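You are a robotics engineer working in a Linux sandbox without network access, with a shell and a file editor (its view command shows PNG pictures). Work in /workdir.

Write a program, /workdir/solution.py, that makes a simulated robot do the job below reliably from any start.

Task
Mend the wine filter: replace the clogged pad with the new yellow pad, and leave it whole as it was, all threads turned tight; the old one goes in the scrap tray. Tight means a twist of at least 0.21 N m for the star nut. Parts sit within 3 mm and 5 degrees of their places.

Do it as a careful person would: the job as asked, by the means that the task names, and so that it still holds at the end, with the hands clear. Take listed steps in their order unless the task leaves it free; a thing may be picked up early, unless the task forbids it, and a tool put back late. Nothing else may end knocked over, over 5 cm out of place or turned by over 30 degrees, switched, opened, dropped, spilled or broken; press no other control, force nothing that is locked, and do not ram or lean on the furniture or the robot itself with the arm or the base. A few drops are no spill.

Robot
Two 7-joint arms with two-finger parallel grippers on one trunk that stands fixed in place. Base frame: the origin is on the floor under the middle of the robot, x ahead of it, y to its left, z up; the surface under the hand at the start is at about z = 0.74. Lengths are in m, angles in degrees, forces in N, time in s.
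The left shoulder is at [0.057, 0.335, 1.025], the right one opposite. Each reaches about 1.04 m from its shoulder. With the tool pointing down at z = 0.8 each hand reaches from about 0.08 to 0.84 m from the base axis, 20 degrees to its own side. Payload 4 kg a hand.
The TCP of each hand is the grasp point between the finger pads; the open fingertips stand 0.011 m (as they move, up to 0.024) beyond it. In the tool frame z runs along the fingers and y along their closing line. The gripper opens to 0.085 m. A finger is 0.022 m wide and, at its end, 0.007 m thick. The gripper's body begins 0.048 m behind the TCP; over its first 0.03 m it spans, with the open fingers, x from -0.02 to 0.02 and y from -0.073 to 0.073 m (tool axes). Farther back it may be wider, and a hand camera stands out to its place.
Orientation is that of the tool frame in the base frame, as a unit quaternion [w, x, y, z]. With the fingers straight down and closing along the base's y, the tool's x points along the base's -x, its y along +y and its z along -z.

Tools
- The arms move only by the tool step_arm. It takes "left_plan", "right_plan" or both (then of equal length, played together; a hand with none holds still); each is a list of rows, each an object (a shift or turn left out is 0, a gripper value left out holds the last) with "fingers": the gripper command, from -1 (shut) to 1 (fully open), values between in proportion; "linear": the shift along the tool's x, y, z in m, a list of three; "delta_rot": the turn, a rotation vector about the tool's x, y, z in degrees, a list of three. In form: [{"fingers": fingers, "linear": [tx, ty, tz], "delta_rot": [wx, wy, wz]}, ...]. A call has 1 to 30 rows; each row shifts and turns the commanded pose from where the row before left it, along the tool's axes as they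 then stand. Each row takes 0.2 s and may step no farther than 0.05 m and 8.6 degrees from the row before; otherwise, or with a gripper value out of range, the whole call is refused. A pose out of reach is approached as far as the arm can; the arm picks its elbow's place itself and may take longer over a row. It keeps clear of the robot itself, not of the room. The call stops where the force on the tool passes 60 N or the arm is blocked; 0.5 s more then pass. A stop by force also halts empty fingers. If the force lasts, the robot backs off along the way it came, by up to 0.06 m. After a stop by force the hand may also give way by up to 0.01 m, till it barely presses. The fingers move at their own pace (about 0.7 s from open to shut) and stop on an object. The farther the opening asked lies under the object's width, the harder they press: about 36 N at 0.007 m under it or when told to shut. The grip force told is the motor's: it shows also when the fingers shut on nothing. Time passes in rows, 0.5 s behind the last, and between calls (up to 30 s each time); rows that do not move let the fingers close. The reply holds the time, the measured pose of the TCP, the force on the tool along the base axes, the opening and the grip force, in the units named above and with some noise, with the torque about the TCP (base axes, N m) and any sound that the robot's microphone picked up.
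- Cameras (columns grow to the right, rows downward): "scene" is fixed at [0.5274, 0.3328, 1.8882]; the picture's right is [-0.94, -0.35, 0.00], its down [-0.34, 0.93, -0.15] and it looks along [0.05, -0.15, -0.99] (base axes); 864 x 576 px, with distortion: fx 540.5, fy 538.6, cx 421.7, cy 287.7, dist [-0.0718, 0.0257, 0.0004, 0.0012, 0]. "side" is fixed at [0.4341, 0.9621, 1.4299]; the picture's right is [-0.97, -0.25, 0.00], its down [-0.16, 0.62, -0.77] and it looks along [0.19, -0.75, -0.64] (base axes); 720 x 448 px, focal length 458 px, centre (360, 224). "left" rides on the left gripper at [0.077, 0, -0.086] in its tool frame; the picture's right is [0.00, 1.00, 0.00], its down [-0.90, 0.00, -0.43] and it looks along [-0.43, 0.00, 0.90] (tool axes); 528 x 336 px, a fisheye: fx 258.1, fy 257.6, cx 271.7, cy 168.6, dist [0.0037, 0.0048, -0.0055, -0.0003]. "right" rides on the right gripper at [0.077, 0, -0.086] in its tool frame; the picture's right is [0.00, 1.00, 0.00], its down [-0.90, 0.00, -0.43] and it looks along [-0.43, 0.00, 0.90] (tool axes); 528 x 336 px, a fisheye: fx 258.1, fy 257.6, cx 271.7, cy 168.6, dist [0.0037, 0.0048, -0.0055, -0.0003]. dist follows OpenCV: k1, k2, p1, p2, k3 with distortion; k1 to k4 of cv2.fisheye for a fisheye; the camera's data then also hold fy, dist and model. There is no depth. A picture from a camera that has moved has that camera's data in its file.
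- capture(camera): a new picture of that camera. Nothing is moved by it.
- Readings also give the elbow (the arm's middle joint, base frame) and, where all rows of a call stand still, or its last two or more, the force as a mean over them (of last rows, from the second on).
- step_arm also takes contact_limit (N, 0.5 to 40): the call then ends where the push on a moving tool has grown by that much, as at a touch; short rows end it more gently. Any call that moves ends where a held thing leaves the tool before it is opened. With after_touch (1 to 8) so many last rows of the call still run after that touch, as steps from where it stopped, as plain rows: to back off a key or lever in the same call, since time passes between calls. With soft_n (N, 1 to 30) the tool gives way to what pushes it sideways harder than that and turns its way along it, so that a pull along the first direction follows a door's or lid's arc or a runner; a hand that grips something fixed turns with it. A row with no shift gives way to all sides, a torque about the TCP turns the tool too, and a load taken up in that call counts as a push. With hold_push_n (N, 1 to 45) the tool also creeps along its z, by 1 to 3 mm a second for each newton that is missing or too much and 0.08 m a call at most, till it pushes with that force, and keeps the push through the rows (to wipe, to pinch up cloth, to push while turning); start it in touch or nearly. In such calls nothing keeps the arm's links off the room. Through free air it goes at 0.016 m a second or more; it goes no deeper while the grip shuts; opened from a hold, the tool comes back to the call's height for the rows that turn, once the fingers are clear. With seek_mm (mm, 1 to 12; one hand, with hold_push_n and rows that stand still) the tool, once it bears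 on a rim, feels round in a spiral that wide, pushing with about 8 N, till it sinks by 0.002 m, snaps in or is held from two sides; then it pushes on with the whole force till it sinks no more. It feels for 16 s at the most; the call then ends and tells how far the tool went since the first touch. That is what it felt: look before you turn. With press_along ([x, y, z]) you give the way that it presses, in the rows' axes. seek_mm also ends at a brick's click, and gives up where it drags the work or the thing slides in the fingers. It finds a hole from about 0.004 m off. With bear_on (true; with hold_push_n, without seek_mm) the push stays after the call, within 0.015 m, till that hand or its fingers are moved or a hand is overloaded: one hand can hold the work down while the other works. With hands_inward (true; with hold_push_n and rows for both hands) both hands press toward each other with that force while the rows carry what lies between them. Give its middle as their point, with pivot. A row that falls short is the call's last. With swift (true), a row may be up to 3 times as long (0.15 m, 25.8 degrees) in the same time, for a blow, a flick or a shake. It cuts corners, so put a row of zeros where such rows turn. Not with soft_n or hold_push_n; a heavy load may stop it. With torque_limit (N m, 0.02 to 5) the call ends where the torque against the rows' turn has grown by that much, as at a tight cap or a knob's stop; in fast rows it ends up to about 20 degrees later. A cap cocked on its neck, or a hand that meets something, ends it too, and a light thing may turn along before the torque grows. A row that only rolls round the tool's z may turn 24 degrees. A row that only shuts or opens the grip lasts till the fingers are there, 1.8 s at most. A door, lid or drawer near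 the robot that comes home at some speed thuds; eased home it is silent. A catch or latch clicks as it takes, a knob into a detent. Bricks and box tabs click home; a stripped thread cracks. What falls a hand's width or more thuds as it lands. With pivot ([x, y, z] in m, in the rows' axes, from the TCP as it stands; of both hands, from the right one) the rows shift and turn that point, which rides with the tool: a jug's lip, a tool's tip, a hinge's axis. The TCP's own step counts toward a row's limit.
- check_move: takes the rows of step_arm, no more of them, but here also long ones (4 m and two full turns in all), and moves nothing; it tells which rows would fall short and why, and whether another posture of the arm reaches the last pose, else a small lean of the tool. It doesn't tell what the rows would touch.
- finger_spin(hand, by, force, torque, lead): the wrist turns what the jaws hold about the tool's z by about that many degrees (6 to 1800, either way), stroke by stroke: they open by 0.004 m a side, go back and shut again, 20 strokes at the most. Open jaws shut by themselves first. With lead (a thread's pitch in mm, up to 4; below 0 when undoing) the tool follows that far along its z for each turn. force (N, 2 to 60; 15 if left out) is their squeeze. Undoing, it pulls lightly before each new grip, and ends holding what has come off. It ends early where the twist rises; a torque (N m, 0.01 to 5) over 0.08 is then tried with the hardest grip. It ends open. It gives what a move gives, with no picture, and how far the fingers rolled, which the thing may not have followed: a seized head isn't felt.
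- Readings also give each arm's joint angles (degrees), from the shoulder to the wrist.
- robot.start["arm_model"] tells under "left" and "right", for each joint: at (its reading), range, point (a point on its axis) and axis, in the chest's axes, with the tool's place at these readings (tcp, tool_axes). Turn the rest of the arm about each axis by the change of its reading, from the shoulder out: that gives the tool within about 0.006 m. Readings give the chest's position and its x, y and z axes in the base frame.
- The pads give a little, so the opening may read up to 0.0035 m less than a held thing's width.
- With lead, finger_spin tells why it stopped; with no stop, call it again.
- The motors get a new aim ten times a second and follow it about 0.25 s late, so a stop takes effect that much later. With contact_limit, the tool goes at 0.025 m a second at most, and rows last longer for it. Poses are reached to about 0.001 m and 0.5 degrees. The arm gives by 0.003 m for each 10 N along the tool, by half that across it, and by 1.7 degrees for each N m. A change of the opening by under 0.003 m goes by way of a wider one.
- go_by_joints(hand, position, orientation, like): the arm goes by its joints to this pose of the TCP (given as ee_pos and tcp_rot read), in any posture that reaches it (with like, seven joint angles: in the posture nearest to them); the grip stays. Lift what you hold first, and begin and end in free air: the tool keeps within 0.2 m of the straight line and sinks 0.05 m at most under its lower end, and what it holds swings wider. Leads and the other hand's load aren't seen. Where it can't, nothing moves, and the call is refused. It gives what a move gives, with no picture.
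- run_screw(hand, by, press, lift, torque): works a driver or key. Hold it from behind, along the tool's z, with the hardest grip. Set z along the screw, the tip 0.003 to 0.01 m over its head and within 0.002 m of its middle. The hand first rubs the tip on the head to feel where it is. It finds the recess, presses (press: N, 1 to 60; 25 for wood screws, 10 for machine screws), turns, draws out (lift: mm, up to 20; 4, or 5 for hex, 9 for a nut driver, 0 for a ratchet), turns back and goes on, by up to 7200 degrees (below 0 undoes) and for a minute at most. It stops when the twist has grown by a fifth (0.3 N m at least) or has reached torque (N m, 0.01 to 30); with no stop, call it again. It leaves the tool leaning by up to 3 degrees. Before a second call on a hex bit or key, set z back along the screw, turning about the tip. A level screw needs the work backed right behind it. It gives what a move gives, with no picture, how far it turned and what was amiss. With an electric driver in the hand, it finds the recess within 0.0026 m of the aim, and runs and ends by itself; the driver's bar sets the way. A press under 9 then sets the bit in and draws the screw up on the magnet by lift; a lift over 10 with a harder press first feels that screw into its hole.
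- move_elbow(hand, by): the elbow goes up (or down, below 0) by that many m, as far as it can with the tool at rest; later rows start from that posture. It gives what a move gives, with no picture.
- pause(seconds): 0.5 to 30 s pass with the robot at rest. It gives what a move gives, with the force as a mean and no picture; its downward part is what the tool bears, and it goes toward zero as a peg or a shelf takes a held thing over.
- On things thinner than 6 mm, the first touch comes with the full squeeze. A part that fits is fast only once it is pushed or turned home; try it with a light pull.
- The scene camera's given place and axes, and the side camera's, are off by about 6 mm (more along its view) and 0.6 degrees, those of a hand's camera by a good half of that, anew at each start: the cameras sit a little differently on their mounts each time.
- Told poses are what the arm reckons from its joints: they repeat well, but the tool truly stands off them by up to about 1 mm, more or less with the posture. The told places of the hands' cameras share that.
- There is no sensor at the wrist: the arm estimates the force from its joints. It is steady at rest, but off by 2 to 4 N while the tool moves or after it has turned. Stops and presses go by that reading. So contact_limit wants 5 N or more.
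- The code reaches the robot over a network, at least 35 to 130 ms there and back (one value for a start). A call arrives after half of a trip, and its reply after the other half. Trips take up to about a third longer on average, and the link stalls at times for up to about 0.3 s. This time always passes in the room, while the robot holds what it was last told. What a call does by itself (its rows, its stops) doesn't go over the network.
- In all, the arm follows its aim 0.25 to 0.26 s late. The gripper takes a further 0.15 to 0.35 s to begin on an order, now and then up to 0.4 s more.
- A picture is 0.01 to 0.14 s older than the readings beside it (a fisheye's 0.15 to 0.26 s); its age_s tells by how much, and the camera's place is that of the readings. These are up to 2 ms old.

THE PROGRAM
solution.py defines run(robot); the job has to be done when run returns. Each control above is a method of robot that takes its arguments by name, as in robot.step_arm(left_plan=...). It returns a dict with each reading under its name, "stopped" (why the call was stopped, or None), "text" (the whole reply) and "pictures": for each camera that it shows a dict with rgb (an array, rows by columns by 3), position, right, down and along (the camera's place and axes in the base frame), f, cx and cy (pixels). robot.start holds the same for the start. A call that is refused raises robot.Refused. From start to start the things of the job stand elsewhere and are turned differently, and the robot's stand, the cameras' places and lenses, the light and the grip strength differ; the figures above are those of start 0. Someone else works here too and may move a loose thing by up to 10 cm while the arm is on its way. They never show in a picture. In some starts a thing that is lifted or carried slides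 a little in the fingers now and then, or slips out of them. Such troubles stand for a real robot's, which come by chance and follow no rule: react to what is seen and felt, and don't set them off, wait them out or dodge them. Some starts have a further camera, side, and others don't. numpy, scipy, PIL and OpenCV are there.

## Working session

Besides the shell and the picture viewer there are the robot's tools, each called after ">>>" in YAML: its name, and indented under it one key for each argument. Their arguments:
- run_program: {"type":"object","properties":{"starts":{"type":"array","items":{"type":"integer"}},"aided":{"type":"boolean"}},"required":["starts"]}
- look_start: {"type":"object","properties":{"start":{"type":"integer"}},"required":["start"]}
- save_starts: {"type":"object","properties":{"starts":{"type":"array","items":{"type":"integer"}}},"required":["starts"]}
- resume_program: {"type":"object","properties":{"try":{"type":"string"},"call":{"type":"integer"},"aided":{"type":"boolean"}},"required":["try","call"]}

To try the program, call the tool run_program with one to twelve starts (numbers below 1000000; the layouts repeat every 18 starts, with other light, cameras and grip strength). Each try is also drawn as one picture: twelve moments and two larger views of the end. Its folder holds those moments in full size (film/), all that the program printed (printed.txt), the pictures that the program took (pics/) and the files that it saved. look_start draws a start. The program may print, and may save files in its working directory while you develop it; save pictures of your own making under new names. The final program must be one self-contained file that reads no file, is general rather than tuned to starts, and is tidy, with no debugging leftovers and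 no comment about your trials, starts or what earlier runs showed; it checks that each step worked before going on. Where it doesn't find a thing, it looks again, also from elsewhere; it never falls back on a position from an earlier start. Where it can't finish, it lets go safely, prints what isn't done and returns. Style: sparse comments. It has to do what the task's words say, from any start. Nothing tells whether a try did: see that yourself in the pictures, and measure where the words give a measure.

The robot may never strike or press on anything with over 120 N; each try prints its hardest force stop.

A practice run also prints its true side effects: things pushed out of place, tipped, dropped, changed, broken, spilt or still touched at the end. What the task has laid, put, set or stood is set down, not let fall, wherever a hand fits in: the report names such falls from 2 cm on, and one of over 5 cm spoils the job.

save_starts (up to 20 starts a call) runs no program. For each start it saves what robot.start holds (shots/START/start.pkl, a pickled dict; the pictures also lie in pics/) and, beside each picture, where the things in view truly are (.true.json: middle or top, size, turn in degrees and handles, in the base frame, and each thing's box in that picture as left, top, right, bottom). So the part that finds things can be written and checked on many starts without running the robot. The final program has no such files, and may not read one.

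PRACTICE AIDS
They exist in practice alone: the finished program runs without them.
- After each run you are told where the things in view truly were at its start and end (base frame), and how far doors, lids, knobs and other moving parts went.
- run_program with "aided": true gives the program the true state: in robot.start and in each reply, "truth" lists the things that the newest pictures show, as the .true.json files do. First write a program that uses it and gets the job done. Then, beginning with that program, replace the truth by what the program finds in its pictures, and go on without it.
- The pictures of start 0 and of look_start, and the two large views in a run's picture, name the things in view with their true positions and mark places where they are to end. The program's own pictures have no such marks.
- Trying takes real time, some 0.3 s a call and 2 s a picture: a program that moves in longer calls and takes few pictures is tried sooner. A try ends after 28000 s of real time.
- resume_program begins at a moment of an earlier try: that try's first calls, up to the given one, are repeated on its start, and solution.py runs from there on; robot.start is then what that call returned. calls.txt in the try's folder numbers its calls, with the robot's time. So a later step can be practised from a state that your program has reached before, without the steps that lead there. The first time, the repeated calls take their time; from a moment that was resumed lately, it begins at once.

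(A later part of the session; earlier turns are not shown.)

```bash
cd /workdir && cat dev/x1.py; echo ------; cut -c1-230 runs/018_start16/log.txt | head -150
```

```text
def tr(job, k):
    t=job.robot.pause(seconds=0.5); job.robot.capture(camera='left'); T=_TRUTH[0]
    b=[x for x in T if x['name']=='red filter plate'][0]; hd=[x for x in T if x['name']=='filter head'][0]
    nu=min([x for x in T if x['name']=='star nut'], key=lambda x: np.linalg.norm(np.array(x['centre'][:2])-job.hand.pose[:2,3]))
    return nu, (job.zero[k] - (nu['yaw']-b['yaw'])) % 360, t['left_wrist_torque'][2], (b['yaw'],b['centre'],hd['tilt'],hd['foot_top_z']), t['left_ee_pos']
def turn_by(self, k, steps):
    hand=self.hand
    self.travel(self.over_stud(NUTS[k], self.where[BASE], 0.14, 190), opening=0.045)
    n,a,_,_,_=tr(self,k)
    for step in steps:
        h=190+wrap(n['yaw']-190,60)
        hand.settle(tool_at(*n['centre'][:2], 0.839, h)); hand.grip(0); ts=[]
        for i in range(3):
            hand.roll(step/3, pace=6); ts.append(hand.tz)
        n,a1,t1,y1,p=tr(self,k); w=hand.opening
        hand.grip(0.045); n,a2,t2,y2,p2=tr(self,k)
        L('   >> nut',k,'step',step,'from',a,'loaded',a1,'open',a2,'T',np.round(ts,2),'%.2f %.2f'%(t1,t2),y2,'w %.1f'%(w*1e3),p); a=a2
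    hand.slide(-0.04)
_note=Hand.note
def note(self, r):
    _note(self, r); self.tz=r['left_wrist_torque'][2]
Hand.note=note
def exp(self, nut):
    hand=self.hand; self.zero=[-22,0]
    hand.slide(-0.04)
    turn_by(self,0,[75])
    nut=NUTS[1]
    self.locate(BASE, self.over_filter)
    self.pick(nut)
    base = self.where[BASE]
    level = nut.seat + nut.hold[2, 3]
    self.travel(self.over_stud(nut, base, level + 0.022, 250))
    hand.roll(-160 - hand.wrist)
    self.look()
    heading = heading_of(hand.aim)
    offset = np.linalg.inv(shift(*self.in_hand[:2, 3]))
    hand.settle(self.over_stud(nut, base, level + 0.016, heading) @ offset)
    hand.lower(self.over_stud(nut, base, level + 0.005, heading) @ offset, pace=0.002)
    self.held = None
    self.stack.add(nut)
    for stroke in range(7):
        if stroke: hand.roll(-STROKE); hand.grip(0.02)
        hand.roll(STROKE, PITCH * STROKE / 360)
        hand.grip(0.041)
    n,a,_,_,_=tr(self,1); self.zero[1]=-a; L('zero',a,n)
    hand.slide(-0.04)
    turn_by(self,1,[75,24])
    turn_by(self,0,[24,24])
    turn_by(self,1,[24,24])
    turn_by(self,0,[24,24,24])
    turn_by(self,1,[24,24,24])
Job.screw_on=exp
------
  #383  t657/2 (617.4 255.9 837.7|62.26 t0.1) j7 72 F[-0.5 -1.7  4.9] T0.17 w41.1/0  
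STAGE 11 tighten the first nut at call 383
  #384 slide<exp t659/3 (617.8 254.8 877.2|62.26 t0.1) j7 74 F[-1.6 -1.8  4.2] T0.08 w41.1/0  
  #385 move<travel<turn_by t662/7 (617.7 255.3 879.1|-169.67 t0.3) j7 -41 F[ 0.  -2.8  5.8] T0.28 w45.1/0  
  #386 tr<turn_by<exp t664/8 (617.5 255.4 878.7|-169.79 t0.4) j7 -41 F[ 0.1 -2.7  5.8] T0.22 w45.1/0  
  #387 capture
  #388 move<settle<turn_by t664/11 (618.4 255.7 837.3|-178.05 t0.2) j7 -36 F[-0.5 -3.4  7.5] T0.19 w45.1/0  
  #389 move<settle<turn_by t665/12 (618.3 255.8 838.7|-177.94 t0.3) j7 -36 F[-0.6 -2.9  7.2] T0.20 w45.1/0  
  #390 grip<turn_by<exp t667/15 (618.4 255.4 838.9|-178.05 t0.3) j7 -36 F[-0.8 -3.8  7.7] T0.19 w28.5/35  
  #391 roll<turn_by<exp t668/20 (618.4 254.8 838.8|157.04 t0.3) j7 -13 F[-1.9 -6.2  6.8] T0.18 w28.5/35  
  #392 roll<turn_by<exp t670/25 (618.1 254.3 838.7|132.35 t0.4) j7 8 F[-0.3 -6.6  6.3] T0.25 w28.5/35  
  #393 roll<turn_by<exp t671/30 (617.5 254.1 838.5|107.25 t0.4) j7 31 F[-1.5 -6.5  5.6] T0.27 w28.5/35  
  #394 tr<turn_by<exp t672/34 (617.5 254.1 838.5|107.25 t0.4) j7 31 F[-2.1 -6.3  5.2] T0.08 w28.5/35  
  #395 capture
  #396 grip<turn_by<exp t675/41 (617.6 254.1 838.5|107.25 t0.4) j7 31 F[-0.5 -1.1  5.5] T0.11 w45.1/0  
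  #397 tr<turn_by<exp t676/43 (617.5 254.1 838.5|107.25 t0.4) j7 31 F[-0.4 -1.2  5.4] T0.15 w45.1/0  
  #398 capture
   >> nut 0 step 75 from 0.0 loaded 75.0 open 75.0 T [0.18 0.25 0.27] 0.08 0.15 (-96.0, [0.611, 0.187, 0.786], 0, [0.796, 0.869]) w 28.5 [0.6175, 0.2541, 0.8385]
  #399 slide<turn_by<exp t677/46 (617.9 255.3 878.5|107.25 t0.0) j7 33 F[-0.8 -3.9  4.4] T0.11 w45.1/0  
  #400 move<travel<locate t678/47 (610.3 186.1 949.5|84.00 t0.3) j7 51 F[-1.2 -1.   4.7] T0.05 w45.1/0  
  #401 rest<look<locate<exp t679/48 (610.2 185.8 949.3|84.16 t0.4) j7 51 F[-1.3 -1.7  4.6] T0.14 w45.1/0  
  #402 capture
    spot filter base (609.5 186.1 740.0|83.89 t0.0) n83 sh1.00 exp (609.9 186.1 740.0|83.92 t0.0) [([0.596, 0.187, 0.78], -96.0, 0)]
  #403 move<travel<locate t681/51 (517.5 8.7 830.1|84.16 t0.2) j7 25 F[-0.1 -3.   5. ] T0.27 w45.1/0  
  #404 rest<look<locate<pick t682/52 (517.4 8.6 830.7|84.16 t0.3) j7 25 F[-0.7 -2.3  5.4] T0.23 w45.5/0  
  #405 capture
    spot second star nut (516.9 10.4 740.0|83.82 t0.0) n51 sh0.88 exp (515.9 9.4 740.0|84.07 t0.0) [([0.618, 0.256, 0.821], 167.0, 0), ([0.517, 0.009, 0.753], -96.0, 0)]
  #406 move<travel<take t684/55 (517.9 9.7 800.5|84.16 t0.1) j7 24 F[-1.1 -0.7  3.1] T0.08 w42.5/0  
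  #407 move<settle<take t685/56 (518.0 9.7 800.7|84.16 t0.2) j7 24 F[-1.4 -1.1  3. ] T0.08 w42.5/0  
  #408 move<settle<take t685/56 (518.0 9.7 800.7|84.16 t0.1) j7 24 F[-1.3 -1.2  3.1] T0.09 w42.5/0  
  #409 move<settle<take t686/57 (517.0 10.7 800.8|83.68 t0.3) j7 24 F[-1.  -1.2  3.1] T0.00 w42.5/0  
  #410 move<lower<take t688/59 (516.8 10.4 770.5|83.68 t0.2) j7 23 F[0.2 1.2 0.9] T0.17 w42.5/0  
  #411 grip<take<pick t690/61 (517.3 10.1 771.1|83.68 t0.1) j7 23 F[0.8 0.1 1.4] T0.18 w28.5/34  
  #412 move<take<pick t691/63 (517.1 10.5 796.2|83.68 t0.2) j7 24 F[-0.6 -1.2  1.3] T0.03 w28.5/35  
  #413 rest<look<take<pick t692/66 (517.0 10.5 796.0|83.68 t0.1) j7 24 F[-0.5 -1.2  1. ] T0.02 w28.5/35  
  #414 capture
    refit second star nut [-0.44  0.46  0.69  0.2  -0.48  0.  ] n24 sh1.00  (517.2 9.9 765.5|83.68 t0.5) [([0.618, 0.256, 0.821], 167.0, 0), ([0.518, 0.009, 0.778], -96.0, 0)]
  #415 move<travel<exp t697/74 (603.0 115.7 860.6|-110.20 t0.2) j7 -105 F[-0.4 -0.8  3. ] T0.06 w28.5/35  
  #416 roll<exp t698/76 (602.5 116.4 859.6|-55.54 t0.1) j7 -137 F[0.8 0.4 0.4] T-0.05 w28.5/35  
  #417 rest<look<exp t700/77 (602.9 115.9 860.1|-55.03 t0.1) j7 -138 F[ 0.   0.6 -0.4] T0.01 w28.5/34  
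  #418 capture
    refit second star nut [-0.91  0.44  1.29  0.18 -0.54  0.03] n23 sh0.96  (602.8 116.9 830.4|-55.00 t0.4) [([0.618, 0.256, 0.821], 167.0, 0), ([0.603, 0.117, 0.842], 125.0, 0)]
  #419 move<settle<exp t700/79 (603.2 114.4 853.9|-55.03 t0.1) j7 -138 F[0.5 0.  0.5] T0.33 w28.5/34  
  #420 move<settle<exp t701/80 (601.9 115.6 855.0|-55.03 t0.0) j7 -138 F[-0.6 -0.6  0.1] T0.35 w28.5/35  
  #421 move<lower<exp t703/84 (602.3 115.1 846.1|-55.03 t0.1) j7 -137 F[ 0.6  1.  -0.3] T-0.12 w28.5/34 stopped in row 6 (left hand): the force on the tool changed by as much as was asked; the commanded pose now li ["stopped in ro
  #422 roll<exp t708/102 (602.7 116.5 845.3|4.36 t0.2) j7 117 F[ 3.4  2.8 -3.6] T-0.32 w28.5/35  
  #423 grip<exp t710/105 (602.3 115.6 844.8|4.36 t0.2) j7 117 F[ 0.8  2.  -2.4] T-0.24 w41.1/0  
  #424 roll<exp t714/111 (602.2 115.3 845.1|-55.18 t0.3) j7 -111 F[ 1.2  0.4 -0.9] T-0.27 w41.1/0  
  #425 grip<exp t716/116 (602.1 115.4 845.0|-55.18 t0.2) j7 -111 F[ 0.6  0.2 -0.2] T-0.27 w28.5/35  
  #426 roll<exp t721/130 (602.4 116.1 844.3|4.59 t0.3) j7 122 F[-1.9  3.9 -2.8] T-0.33 w28.5/34  
  #427 grip<exp t722/133 (602.2 115.8 844.0|4.59 t0.2) j7 122 F[ 1.   2.1 -3.6] T-0.41 w41.4/0  
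  #428 roll<exp t727/138 (602.5 115.5 843.4|-55.13 t0.2) j7 -110 F[ 1.9  0.8 -0.5] T-0.20 w41.1/0  
  #429 grip<exp t729/143 (602.0 115.5 844.2|-55.18 t0.1) j7 -110 F[1.5 0.2 2.6] T-0.16 w28.5/34  
  #430 roll<exp t734/160 (602.3 116.3 843.6|4.24 t0.2) j7 119 F[-2.5  3.6 -0.6] T-0.26 w28.5/34  
  #431 grip<exp t736/165 (602.4 116.3 843.7|4.01 t0.2) j7 120 F[ 1.4  1.6 -2.6] T-0.30 w41.4/0  
  #432 roll<exp t741/172 (602.2 115.8 842.4|-55.13 t0.3) j7 -112 F[ 0.6  0.7 -1. ] T-0.40 w41.4/0  
  #433 grip<exp t743/176 (601.9 115.6 842.2|-55.18 t0.3) j7 -111 F[-0.1  1.  -0.3] T-0.30 w28.5/34  
  #434 roll<exp t748/192 (602.2 116.4 841.4|4.47 t0.1) j7 122 F[-1.6  3.8 -1.3] T-0.49 w28.5/34  
  #435 grip<exp t749/196 (602.5 115.2 840.6|4.47 t0.1) j7 122 F[ 0.1  3.1 -2.2] T-0.48 w41.1/0  
  #436 roll<exp t754/202 (602.3 115.8 841.2|-55.13 t0.5) j7 -112 F[ 1.4 -0.3  0.7] T-0.19 w41.1/0  
  #437 grip<exp t756/207 (602.0 115.4 841.2|-55.18 t0.4) j7 -112 F[0.9 0.4 1.1] T-0.16 w28.5/35  
  #438 roll<exp t761/223 (602.3 116.5 840.6|4.36 t0.3) j7 119 F[-4.1  3.5 -1.8] T-0.21 w28.5/34  
  #439 grip<exp t762/229 (602.4 116.5 840.7|4.36 t0.3) j7 119 F[-0.3  2.1 -2.9] T-0.30 w41.1/0  
  #440 roll<exp t767/236 (601.8 115.0 839.7|-55.28 t0.3) j7 -111 F[ 0.7  1.2 -0.3] T-0.25 w41.1/0  
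  #441 grip<exp t769/242 (602.0 115.5 839.6|-55.44 t0.3) j7 -111 F[ 0.1  1.2 -0.4] T-0.26 w28.5/34  
  #442 roll<exp t774/261 (602.5 116.4 838.7|4.47 t0.3) j7 121 F[-1.6  4.2 -3. ] T-0.30 w28.5/34  
  #443 grip<exp t775/265 (602.2 116.0 838.6|4.81 t0.0) j7 121 F[ 0.8  2.3 -3.3] T-0.36 w41.1/0  
  #444 roll<exp t780/273 (602.1 115.6 839.0|-55.28 t0.3) j7 -112 F[1.4 0.3 0.2] T-0.18 w41.1/0  
  #445 grip<exp t782/279 (602.0 115.5 838.9|-55.44 t0.3) j7 -112 F[1.  0.3 0.2] T-0.30 w28.5/34  
  #446 roll<exp t787/299 (602.3 116.6 838.0|4.36 t0.1) j7 119 F[-4.2  3.  -0.4] T-0.38 w28.5/34  
  #447 grip<exp t788/305 (602.5 116.6 838.1|4.47 t0.1) j7 119 F[-0.1  1.6 -2.8] T-0.32 w41.1/0  
  #448 tr<exp t789/308 (602.3 116.6 838.0|4.59 t0.1) j7 119 F[-0.5  1.7 -2.9] T-0.31 w41.1/0  
  #449 capture
zero 80.0 {'name': 'star nut', 'centre': [0.602, 0.116, 0.821], 'size': [0.033, 0.029, 0.026], 'yaw': -176.0, 'tilt': 0, 'foot_top_z': [0.808, 0.834]}
  #450 slide<exp t791/311 (602.1 116.0 877.5|4.59 t0.0) j7 120 F[-0.2  2.6 -3. ] T-0.47 w41.1/0  
  #451 move<travel<turn_by t796/317 (602.5 115.6 879.8|-170.24 t0.2) j7 -47 F[ 0.8 -2.   3. ] T-0.06 w45.1/0  
  #452 tr<turn_by<exp t797/319 (602.5 115.8 879.7|-170.24 t0.2) j7 -47 F[ 0.5 -1.6  3. ] T-0.07 w45.1/0  
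  #453 capture
  #454 move<settle<turn_by t798/321 (602.1 115.4 838.3|-176.10 t0.2) j7 -43 F[ 0.9 -2.1  2.8] T-0.14 w45.1/0  
  #455 grip<turn_by<exp t800/324 (602.0 116.3 838.6|-176.22 t0.1) j7 -43 F[1.3 1.  3.9] T-0.01 w28.5/35  
  #456 roll<turn_by<exp t801/330 (601.9 116.1 838.5|158.80 t0.1) j7 -22 F[-0.2  1.7  2.1] T-0.08 w28.5/35  
  #457 roll<turn_by<exp t803/335 (601.8 116.0 838.4|133.84 t0.1) j7 1 F[0.  2.1 2.2] T-0.02 w28.5/35  
  #458 roll<turn_by<exp t804/339 (601.7 115.9 838.4|109.12 t0.2) j7 22 F[1.3 3.  2.3] T0.02 w28.5/35  
  #459 tr<turn_by<exp t805/341 (601.7 115.9 838.4|108.96 t0.1) j7 23 F[-1.   1.6  2. ] T-0.29 w28.5/35  
  #460 capture
  #461 grip<turn_by<exp t807/345 (601.8 114.7 838.3|108.96 t0.1) j7 23 F[ 1.6 -0.6  2.2] T-0.27 w45.1/0  
  #462 tr<turn_by<exp t808/346 (601.8 114.7 838.3|108.96 t0.0) j7 23 F[ 1.6 -0.6  2.1] T-0.28 w45.1/0  
  #463 capture
   >> nut 1 step 75 from 0.0 loaded 75.0 open 75.0 T [-0.08 -0.02  0.02] -0.29 -0.28 (-96.0, [0.611, 0.187, 0.786], 0, [0.796, 0.869]) w 28.5 [0.6017, 0.1159, 0.8384]
  #464 move<settle<turn_by t810/349 (602.4 115.9 838.5|168.64 t0.1) j7 -30 F[ 1.5 -1.7  2.4] T-0.21 w45.1/0  
  #465 grip<turn_by<exp t812/353 (602.0 116.3 838.8|168.86 t0.1) j7 -30 F[-1.7  1.5  2.6] T-0.17 w28.5/35  
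  #466 roll<turn_by<exp t813/356 (602.0 116.3 838.8|161.47 t0.2) j7 -24 F[0.5 1.1 4.3] T0.06 w28.5/34  
  #467 roll<turn_by<exp t814/359 (602.0 116.2 838.7|153.65 t0.2) j7 -17 F[-1.   3.3  4.9] T0.27 w28.5/35  
  #468 roll<turn_by<exp t815/361 (602.0 116.1 838.7|145.92 t0.1) j7 -10 F[0.4 1.1 3. ] T0.47 w28.9/34  
  #469 tr<turn_by<exp t816/364 (602.0 116.1 838.7|145.45 t0.2) j7 -10 F[1.  2.1 2.4] T0.37 w28.9/35  
  #470 capture
  #471 grip<turn_by<exp t817/368 (601.9 114.6 838.7|144.94 t0.3) j7 -10 F[ 0.8 -1.4  3.7] T-0.10 w45.5/0  
  #472 tr<turn_by<exp t818/369 (602.0 114.8 838.8|144.94 t0.3) j7 -9 F[ 0.6 -1.1  3.8] T-0.11 w45.5/0  
  #473 capture
   >> nut 1 step 24 from 75.0 loaded 97.0 open 98.0 T [0.06 0.27 0.47] 0.37 -0.11 (-96.0, [0.611, 0.187, 0.786], 0, [0.796, 0.869]) w 28.9 [0.602, 0.1161, 0.8387]
  #474 slide<turn_by<exp t820/372 (601.3 115.8 878.4|144.94 t0.3) j7 -8 F[0.8 0.  2.1] T-0.18 w45.5/0  
  #475 move<travel<turn_by t822/375 (617.7 255.0 878.9|-170.24 t0.2) j7 -35 F[ 0.  -1.5  2.8] T-0.19 w45.5/0  
  #476 tr<turn_by<exp t823/376 (617.8 255.1 878.8|-170.13 t0.1) j7 -35 F[ 0.3 -1.4  2.9] T-0.10 w45.5/0  
  #477 capture
  #478 move<settle<turn_by t824/379 (618.4 255.3 837.8|166.45 t0.1) j7 -16 F[ 0.8 -1.8  2.5] T0.02 w45.5/0  
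  #479 move<settle<turn_by t825/381 (618.8 255.9 838.8|167.14 t0.0) j7 -16 F[ 0.3 -1.9  2.2] T-0.10 w45.5/0  
  #480 move<settle<turn_by t826/382 (618.7 256.0 838.8|167.14 t0.0) j7 -16 F[ 0.3 -1.9  2.3] T-0.11 w45.5/0  
  #481 grip<turn_by<exp t828/385 (617.8 255.0 839.0|167.14 t0.2) j7 -16 F[ 0.2 -4.   1.4] T0.03 w28.5/35  
  #482 roll<turn_by<exp t829/388 (617.8 255.0 838.9|159.72 t0.3) j7 -10 F[-0.2 -3.9  4.1] T-0.04 w28.5/35  
  #483 roll<turn_by<exp t830/391 (617.8 254.9 838.9|151.76 t0.3) j7 -3 F[-1.  -4.7  2.5] T0.29 w28.5/35  
  #484 roll<turn_by<exp t830/394 (617.8 254.8 838.9|144.11 t0.3) j7 3 F[-0.5 -5.2  2.1] T0.42 w28.9/34  
  #485 tr<turn_by<exp t832/398 (617.8 254.9 838.9|143.64 t0.5) j7 4 F[-1.8 -4.7  3.9] T0.21 w28.9/34  
  #486 capture
  #487 grip<turn_by<exp t833/402 (618.2 255.5 838.9|143.02 t0.2) j7 4 F[ 0.5 -1.   3.1] T-0.04 w45.5/0  
  #488 tr<turn_by<exp t834/403 (618.1 255.4 838.8|143.02 t0.2) j7 4 F[ 0.5 -1.1  3. ] T-0.10 w45.5/0  
  #489 capture
   >> nut 0 step 24 from 75.0 loaded 97.0 open 97.0 T [-0.04  0.29  0.42] 0.21 -0.10 (-96.0, [0.611, 0.187, 0.786], 0, [0.796, 0.869]) w 28.9 [0.6178, 0.2549, 0.8389]
  #490 move<settle<turn_by t836/408 (617.5 255.4 839.5|-155.04 t0.2) j7 -49 F[ 2.4 -1.2  3.1] T-0.19 w45.5/0  
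  #491 move<settle<turn_by t837/409 (617.5 255.9 838.2|-155.04 t0.2) j7 -49 F[ 1.5 -0.8  2.7] T-0.27 w45.5/0  
  #492 grip<turn_by<exp t839/412 (617.7 255.7 838.3|-155.18 t0.2) j7 -49 F[-0.4 -1.7  5.3] T-0.31 w28.5/35  
  #493 roll<turn_by<exp t840/415 (617.9 255.7 838.3|-161.47 t0.2) j7 -44 F[ 0.6 -1.1  3. ] T0.60 w28.9/34  
  #494 roll<turn_by<exp t841/418 (618.0 255.6 838.3|-169.56 t0.3) j7 -37 F[ 1.1 -4.5  2.7] T0.42 w28.9/35  
  #495 roll<turn_by<exp t842/421 (618.6 255.3 838.3|-177.48 t0.2) j7 -30 F[ 1.2 -5.3  2.7] T0.90 w29.6/34  
  #496 tr<turn_by<exp t843/423 (618.6 255.3 838.3|-178.17 t0.3) j7 -29 F[ 0.3 -4.6  3.1] T0.18 w29.6/35  
  #497 capture
  #498 grip<turn_by<exp t844/428 (617.8 256.5 839.2|-178.97 t0.3) j7 -28 F[ 1.  -0.4  4.4] T-0.29 w45.1/0  
  #499 tr<turn_by<exp t845/429 (617.7 256.4 838.9|-178.97 t0.2) j7 -28 F[ 1.  -0.3  4.6] T-0.29 w45.1/0  
  #500 capture
   >> nut 0 step 24 from 97.0 loaded 116.0 open 116.0 T [0.6  0.42 0.9 ] 0.18 -0.29 (-96.0, [0.611, 0.187, 0.786], 0, [0.796, 0.869]) w 29.6 [0.6186, 0.2553, 0.8383]
  #501 slide<turn_by<exp t847/433 (617.2 256.4 878.8|-178.97 t0.3) j7 -28 F[ 0.9 -2.9  2.6] T-0.24 w45.1/0  
  #502 move<travel<turn_by t849/435 (601.2 116.2 879.7|-170.13 t0.1) j7 -48 F[ 1.2 -0.9  3.4] T-0.31 w45.1/0  
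  #503 tr<turn_by<exp t850/436 (601.3 116.5 879.9|-170.13 t0.2) j7 -48 F[ 0.9 -0.7  3.1] T-0.22 w45.1/0  
  #504 capture
  #505 move<settle<turn_by t851/440 (601.3 116.1 838.3|-153.76 t0.2) j7 -63 F[ 0.9 -0.8  3.1] T0.00 w45.1/0  
  #506 move<settle<turn_by t852/442 (601.4 116.1 838.8|-153.99 t0.1) j7 -63 F[ 0.6 -1.   2.7] T-0.07 w45.1/0  
  #507 grip<turn_by<exp t854/446 (601.4 116.2 839.1|-153.87 t0.1) j7 -63 F[ 0.4 -1.   4. ] T0.21 w28.5/35  
  #508 roll<turn_by<exp t854/449 (601.5 116.2 839.0|-160.89 t0.1) j7 -57 F[ 0.  -3.1  1.9] T0.46 w28.9/35  
  #509 roll<turn_by<exp t855/451 (601.6 116.2 839.0|-168.64 t0.1) j7 -50 F[-1.7 -2.7  1.6] T0.97 w28.9/35  
  #510 roll<turn_by<exp t856/454 (601.8 116.2 838.9|-177.02 t0.2) j7 -44 F[ 0.7 -1.8  2. ] T0.59 w30.3/35  
  #511 tr<turn_by<exp t858/457 (601.8 116.2 838.9|-177.48 t0.2) j7 -43 F[-0.3 -2.8  1.9] T0.29 w30.3/35  
  #512 capture
  #513 grip<turn_by<exp t859/461 (601.8 116.3 838.9|-178.05 t0.1) j7 -43 F[ 0.2 -1.9  2.2] T-0.22 w45.1/0  
  #514 tr<turn_by<exp t860/462 (601.8 116.2 838.8|-178.05 t0.1) j7 -43 F[ 0.5 -1.9  2.2] T-0.27 w45.1/0  
  #515 capture
   >> nut 1 step 24 from 98.0 loaded 114.0 open 114.0 T [0.46 0.97 0.59] 0.29 -0.27 (-96.0, [0.611, 0.187, 0.786], 0, [0.796, 0.869]) w 30.3 [0.6018, 0.1162, 0.8389]
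  #516 move<settle<turn_by t861/465 (601.9 116.0 839.5|-170.13 t0.3) j7 -49 F[ 0.6 -0.5  2.5] T-0.05 w45.1/0  
  #517 grip<turn_by<exp t863/469 (602.2 116.5 839.3|-170.02 t0.3) j7 -49 F[ 1.6 -1.6  3.9] T0.08 w28.5/35  
  #518 roll<turn_by<exp t864/472 (602.0 116.4 839.1|-176.56 t0.2) j7 -44 F[ 1.3 -2.2  3.7] T0.81 w29.6/35  
  #519 roll<turn_by<exp t864/474 (602.0 116.3 839.0|175.19 t0.0) j7 -36 F[ 1.4 -2.1  3. ] T0.45 w31.1/35  
  #520 roll<turn_by<exp t866/477 (602.5 116.0 839.0|166.79 t0.1) j7 -29 F[ 0.6 -1.8  3.2] T0.44 w32.6/35  
```

```bash
cd /workdir && cut -c1-260 runs/018_start16/log.txt | sed -n 150,220p; cat runs/018_start16/printed.txt | tail -30; ls runs/018_start16
```

```text
  #520 roll<turn_by<exp t866/477 (602.5 116.0 839.0|166.79 t0.1) j7 -29 F[ 0.6 -1.8  3.2] T0.44 w32.6/35  
  #521 tr<turn_by<exp t867/479 (602.4 116.0 839.0|166.33 t0.1) j7 -28 F[ 0.5 -1.6  2.8] T-0.12 w32.6/34  
  #522 capture
  #523 grip<turn_by<exp t868/484 (602.5 116.0 839.0|165.86 t0.1) j7 -28 F[ 1.1 -0.6  2.5] T-0.14 w45.1/0  
  #524 tr<turn_by<exp t869/485 (602.4 116.0 838.9|165.86 t0.1) j7 -28 F[ 1.2 -0.5  2.3] T-0.16 w45.1/0  
  #525 capture
   >> nut 1 step 24 from 114.0 loaded 116.0 open 116.0 T [0.81 0.45 0.44] -0.12 -0.16 (-96.0, [0.611, 0.187, 0.786], 0, [0.796, 0.869]) w 32.6 [0.6024, 0.116, 0.839]
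  #526 slide<turn_by<exp t870/488 (602.3 117.0 878.8|165.86 t0.1) j7 -27 F[ 0.1 -0.6  2.5] T-0.27 w45.1/0  
  #527 move<travel<turn_by t872/490 (617.5 255.9 879.5|-170.36 t0.2) j7 -35 F[ 1.2 -0.5  2.5] T-0.26 w45.1/0  
  #528 tr<turn_by<exp t873/491 (617.5 255.6 879.6|-170.36 t0.2) j7 -35 F[ 1.1 -0.7  2.2] T-0.29 w45.1/0  
  #529 capture
  #530 move<settle<turn_by t874/494 (618.1 255.9 838.5|-174.04 t0.1) j7 -33 F[ 0.9 -1.8  3.5] T-0.12 w45.1/0  
  #531 grip<turn_by<exp t876/498 (618.3 255.5 838.5|-174.04 t0.2) j7 -33 F[ 1.6 -5.1  2.5] T-0.30 w28.5/35  
  #532 roll<turn_by<exp t877/501 (619.2 255.4 838.6|179.43 t0.4) j7 -27 F[ 3.1 -4.6  3.4] T0.75 w30.0/35  
  #533 roll<turn_by<exp t878/504 (618.7 255.2 838.4|171.05 t0.4) j7 -20 F[ 1.1 -4.5  2.8] T0.72 w31.4/35  
  #534 roll<turn_by<exp t879/506 (618.4 254.7 838.2|162.75 t0.2) j7 -14 F[ 0.9 -4.6  3.5] T0.45 w32.6/34  
  #535 tr<turn_by<exp t880/509 (618.3 254.7 838.2|162.17 t0.2) j7 -13 F[ 1.1 -3.7  3.9] T0.35 w32.6/35  
  #536 capture
  #537 grip<turn_by<exp t882/513 (618.3 256.5 839.1|161.70 t0.2) j7 -13 F[ 0.2 -1.5  2.2] T-0.21 w45.1/0  
  #538 tr<turn_by<exp t883/515 (618.2 256.3 838.9|161.70 t0.2) j7 -13 F[ 0.1 -1.6  2.4] T-0.20 w45.1/0  
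  #539 capture
   >> nut 0 step 24 from 116.0 loaded 117.0 open 117.0 T [0.75 0.72 0.45] 0.35 -0.20 (-96.0, [0.611, 0.187, 0.786], 0, [0.796, 0.869]) w 32.6 [0.6183, 0.2547, 0.8382]
  #540 move<settle<turn_by t884/518 (618.1 256.2 838.8|-175.07 t0.2) j7 -32 F[ 0.8 -1.4  3.4] T-0.15 w45.1/0  
  #541 grip<turn_by<exp t886/522 (618.4 255.4 839.3|-175.07 t0.3) j7 -32 F[ 2.7 -3.4  3.8] T-0.08 w28.5/35  
  #542 roll<turn_by<exp t886/525 (619.3 255.4 839.0|178.63 t0.5) j7 -27 F[ 3.1 -4.2  2.5] T0.76 w30.0/34  
  #543 roll<turn_by<exp t888/527 (618.7 255.2 838.7|170.13 t0.4) j7 -19 F[ 0.9 -3.6  2.6] T0.60 w31.4/34  
  #544 roll<turn_by<exp t888/530 (618.8 254.9 838.6|161.81 t0.4) j7 -13 F[ 1.  -3.9  3.2] T0.45 w32.6/34  
  #545 tr<turn_by<exp t890/533 (618.7 254.9 838.6|161.25 t0.4) j7 -12 F[-0.1 -3.5  3.1] T-0.21 w32.9/34  
  #546 capture
  #547 grip<turn_by<exp t891/537 (618.6 256.0 838.7|160.89 t0.3) j7 -12 F[ 1.3 -0.1  4.1] T-0.16 w45.1/0  
  #548 tr<turn_by<exp t892/538 (618.6 255.9 838.6|160.89 t0.3) j7 -12 F[ 1.1 -0.3  3.9] T-0.20 w45.1/0  
  #549 capture
   >> nut 0 step 24 from 117.0 loaded 118.0 open 118.0 T [0.76 0.6  0.45] -0.21 -0.20 (-96.0, [0.611, 0.187, 0.786], 0, [0.796, 0.869]) w 32.6 [0.6187, 0.2549, 0.8386]
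  #550 move<settle<turn_by t893/542 (618.7 256.1 839.0|-175.99 t0.3) j7 -31 F[ 2.3 -1.2  3.3] T-0.27 w45.1/0  
  #551 move<settle<turn_by t894/543 (617.7 256.2 838.1|-176.22 t0.3) j7 -31 F[ 2.3 -1.2  3.5] T-0.06 w45.1/0  
  #552 grip<turn_by<exp t896/546 (617.6 255.4 838.4|-176.10 t0.3) j7 -31 F[ 1.5 -4.4  4.2] T-0.18 w28.5/34  
  #553 roll<turn_by<exp t897/550 (618.6 255.1 838.3|177.71 t0.3) j7 -26 F[ 1.7 -5.3  3.7] T0.79 w30.0/35  
  #554 roll<turn_by<exp t898/553 (618.3 254.8 838.1|169.22 t0.4) j7 -19 F[ 0.8 -5.2  3.3] T0.51 w31.4/35  
  #555 roll<turn_by<exp t898/556 (617.8 255.1 838.2|161.00 t0.2) j7 -12 F[ 1.6 -3.8  2.8] T0.39 w32.6/35  
  #556 tr<turn_by<exp t900/558 (617.9 255.1 838.3|160.42 t0.1) j7 -12 F[ 0.5 -2.5  3. ] T0.00 w32.9/35  
  #557 capture
  #558 grip<turn_by<exp t901/563 (618.3 256.0 838.7|159.96 t0.1) j7 -11 F[ 1.3 -0.5  2.4] T-0.15 w45.1/0  
  #559 tr<turn_by<exp t902/564 (618.1 256.0 838.5|159.96 t0.2) j7 -11 F[ 1.5 -0.6  2.4] T-0.12 w45.1/0  
  #560 capture
   >> nut 0 step 24 from 118.0 loaded 118.0 open 118.0 T [0.79 0.51 0.39] 0.00 -0.12 (-96.0, [0.611, 0.187, 0.786], 0, [0.796, 0.869]) w 32.6 [0.6179, 0.2551, 0.8383]
  #561 slide<turn_by<exp t903/567 (618.5 256.3 878.7|159.96 t0.3) j7 -9 F[ 0.4 -0.9  2.7] T-0.10 w45.1/0  
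  #562 move<travel<turn_by t905/570 (602.0 116.7 879.8|-170.24 t0.2) j7 -48 F[ 1.3 -0.9  2.7] T-0.11 w45.1/0  
  #563 tr<turn_by<exp t906/571 (602.0 116.7 879.8|-170.24 t0.2) j7 -48 F[ 1.3 -0.7  3.1] T-0.13 w45.1/0  
  #564 capture
  #565 move<settle<turn_by t908/574 (601.4 115.7 838.1|-172.20 t0.4) j7 -48 F[ 1.5 -2.1  4.6] T-0.11 w45.1/0  
  #566 grip<turn_by<exp t909/578 (601.3 116.1 838.6|-172.32 t0.2) j7 -48 F[-0.5  0.7  3.5] T-0.32 w28.5/35  
  #567 roll<turn_by<exp t910/580 (601.8 116.1 838.5|-178.62 t0.1) j7 -42 F[ 0.  -1.2  3.3] T0.74 w30.0/35  
  #568 roll<turn_by<exp t911/583 (601.9 116.1 838.4|173.00 t0.2) j7 -35 F[ 1.1 -1.6  4.2] T0.61 w31.4/35  
  #569 roll<turn_by<exp t912/586 (601.9 116.1 838.4|164.83 t0.3) j7 -28 F[ 2.5 -1.5  2.8] T0.29 w32.6/35  
  #570 tr<turn_by<exp t913/589 (601.8 116.1 838.4|164.48 t0.3) j7 -27 F[ 3.5 -2.   3.4] T0.42 w32.6/35  
  #571 capture
  #572 grip<turn_by<exp t915/593 (601.8 116.1 838.4|163.90 t0.2) j7 -26 F[ 0.7 -1.2  3.4] T-0.10 w45.1/0  
  #573 tr<turn_by<exp t916/594 (601.9 116.1 838.4|163.90 t0.2) j7 -26 F[ 0.6 -1.4  3.5] T-0.15 w45.1/0  
  #574 capture
   >> nut 1 step 24 from 116.0 loaded 117.0 open 117.0 T [0.74 0.61 0.29] 0.42 -0.15 (-96.0, [0.611, 0.187, 0.786], 0, [0.796, 0.869]) w 32.6 [0.6018, 0.1161, 0.8384]
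  #575 move<settle<turn_by t917/597 (601.4 115.9 838.4|-173.12 t0.1) j7 -47 F[ 0.7 -1.1  3. ] T-0.05 w45.1/0  
  #576 grip<turn_by<exp t919/600 (601.5 116.2 838.5|-173.12 t0.1) j7 -47 F[-0.1 -0.6  5.2] T0.11 w28.5/34  
  #577 roll<turn_by<exp t920/603 (602.2 116.3 838.7|-179.66 t0.2) j7 -41 F[ 1.2 -1.6  2.1] T0.68 w30.0/35  
  #578 roll<turn_by<exp t921/606 (601.9 116.2 838.5|172.09 t0.1) j7 -34 F[ 1.1 -1.3  2.5] T0.64 w31.4/35  
  #579 roll<turn_by<exp t922/608 (602.2 116.1 838.4|163.79 t0.0) j7 -27 F[ 1.2 -1.7  3.5] T0.54 w32.6/35  
  #580 tr<turn_by<exp t923/611 (602.2 116.1 838.4|163.32 t0.1) j7 -26 F[ 1.2 -1.6  3.1] T0.21 w32.6/35  
  #581 capture
  #582 grip<turn_by<exp t924/616 (602.1 116.1 838.4|162.75 t0.1) j7 -26 F[ 1.1 -1.   2.9] T-0.19 w45.1/0  
  #583 tr<turn_by<exp t925/617 (602.1 116.1 838.4|162.75 t0.1) j7 -26 F[ 1.2 -1.3  3.1] T-0.14 w45.1/0  
  #584 capture
   >> nut 1 step 24 from 117.0 loaded 118.0 open 118.0 T [0.68 0.64 0.54] 0.21 -0.14 (-96.0, [0.611, 0.187, 0.786], 0, [0.796, 0.869]) w 32.6 [0.6022, 0.1161, 0.8384]
END 643.5130364894867
c387.pkl
c395.pkl
c398.pkl
c402.pkl
c405.pkl
c414.pkl
c418.pkl
c449.pkl
c453.pkl
c460.pkl
c463.pkl
c470.pkl
c473.pkl
c477.pkl
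c486.pkl
c489.pkl
c497.pkl
c500.pkl
c504.pkl
c512.pkl
c515.pkl
c522.pkl
c525.pkl
c529.pkl
c536.pkl
c539.pkl
c546.pkl
c549.pkl
c557.pkl
c560.pkl
c564.pkl
c571.pkl
c574.pkl
c581.pkl
c584.pkl
c591.pkl
c594.pkl
calls.txt
film
film.png
log.txt
pics
printed.txt
solution.py
stage11.pkl
stage12.pkl
```

```bash
cd /workdir && for s in 4 7; do echo "=== $s"; cat runs/013_start$s/printed.txt | cut -c1-300 | tail -12; grep -n "STAGE\|left the tool" runs/013_start$s/log.txt | cut -c1-200; done; grep -h "grip<take" runs/013_start*/log.txt | grep -o "w28.[0-9]/[0-9]*" | sort | uniq -c
```

```text
=== 4
The filter head has slipped out of the fingers.
FAILED 3 take off the head Trouble('the filter head cannot be made out')
1:STAGE 0 measure the filter at call 0
30:STAGE 1 take off the first nut at call 21
84:STAGE 2 take off the second nut at call 71
140:STAGE 3 take off the head at call 123
=== 7
The filter head has slipped out of the fingers.
The filter head has slipped out of the fingers.
FAILED 10 fit the head Trouble('the filter head does not go onto the studs')
1:STAGE 0 measure the filter at call 0
25:STAGE 1 take off the first nut at call 17
78:STAGE 2 take off the second nut at call 66
134:STAGE 3 take off the head at call 118
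156:STAGE 4 take off the white pad at call 136
181:STAGE 5 take off the red plate at call 156
202:STAGE 6 put the clogged pad in the scrap tray at call 173
229:STAGE 7 fit the yellow pad at call 194
262:STAGE 8 fit the red plate at call 220
295:STAGE 9 fit the white pad at call 246
329:STAGE 10 fit the head at call 273
422:  #345 move<travel<locate t594/847 (612.8 122.5 912.6|150.07 t15.8) j7 21 F[-0.2 -0.5 -2.6] T-0.08 w0.0/28 stopped in row 10 (left hand): the held thing left the tool; the commanded pose is now th
445:  #364 move<travel<survey t618/878 (587.1 123.7 916.3|151.62 t1.3) j7 7 F[-1.   2.   4.3] T-0.02 w0.0/28 stopped in row 3 (left hand): the held thing left the tool; the commanded pose is now the m
      4 w28.0/36
      1 w28.0/42
      4 w28.0/43
      1 w28.1/34
      7 w28.1/35
      4 w28.1/36
      1 w28.1/39
      3 w28.1/40
      1 w28.3/36
      1 w28.3/43
      1 w28.4/38
      1 w28.5/34
      2 w28.5/36
      1 w28.5/40
      1 w28.6/34
```

```bash
cd /workdir && cat runs/013_start6/printed.txt | cut -c1-400; ls runs/013_start6 | grep -v pkl; tail -5 runs/013_start6/calls.txt | cut -c1-200; grep -c . runs/013_start*/log.txt; grep -h "left the tool" runs/01*/log.txt | cut -c1-330
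```

```text
The clogged pad has slipped out of the fingers.
END 1282.7399821281433
calls.txt
film
film.png
log.txt
pics
printed.txt
solution.py
415 762.5 s finger_spin
416 763.6 s pause
417 763.7 s capture
418 765.0 s step_arm
419 766.4 s step_arm
runs/013_start0/log.txt:471
runs/013_start1/log.txt:461
runs/013_start16/log.txt:465
runs/013_start3/log.txt:444
runs/013_start4/log.txt:207
runs/013_start5/log.txt:502
runs/013_start6/log.txt:499
runs/013_start7/log.txt:554
runs/013_start8/log.txt:471
runs/013_start9/log.txt:464
  #64 move<travel<set_down t153/272 (419.1 41.1 911.5|152.59 t0.5) j7 -2 F[ 0.9 -0.9  0.6] T-0.23 w20.3/0 stopped in row 23 (left hand): the held thing left the tool; the commanded pose is now the measured one ['stopped in row 23 (left hand): the held thing left the tool; the commanded pose is now the measured one']
  #118 move<travel<set_down t277/516 (391.3 -77.2 912.6|140.27 t0.3) j7 4 F[-1.8 -1.  -2.4] T-0.03 w19.6/0 stopped in row 21 (left hand): the held thing left the tool; the commanded pose is now the measured one ['heard: thud', 'stopped in row 21 (left hand): the held thing left the tool; the commanded pose is now the measured on
  #189 move<travel<locate t378/575 (595.8 151.1 913.8|130.31 t0.3) j7 46 F[-0.3 -1.6  3. ] T-0.05 w0.0/32 stopped in row 7 (left hand): the held thing left the tool; the commanded pose is now the measured one ['stopped in row 7 (left hand): the held thing left the tool; the commanded pose is now the measured one']
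  #345 move<travel<locate t594/847 (612.8 122.5 912.6|150.07 t15.8) j7 21 F[-0.2 -0.5 -2.6] T-0.08 w0.0/28 stopped in row 10 (left hand): the held thing left the tool; the commanded pose is now the measured one ['stopped in row 10 (left hand): the held thing left the tool; the commanded pose is now the measured one']
  #364 move<travel<survey t618/878 (587.1 123.7 916.3|151.62 t1.3) j7 7 F[-1.   2.   4.3] T-0.02 w0.0/28 stopped in row 3 (left hand): the held thing left the tool; the commanded pose is now the measured one ['stopped in row 3 (left hand): the held thing left the tool; the commanded pose is now the measured one']
```

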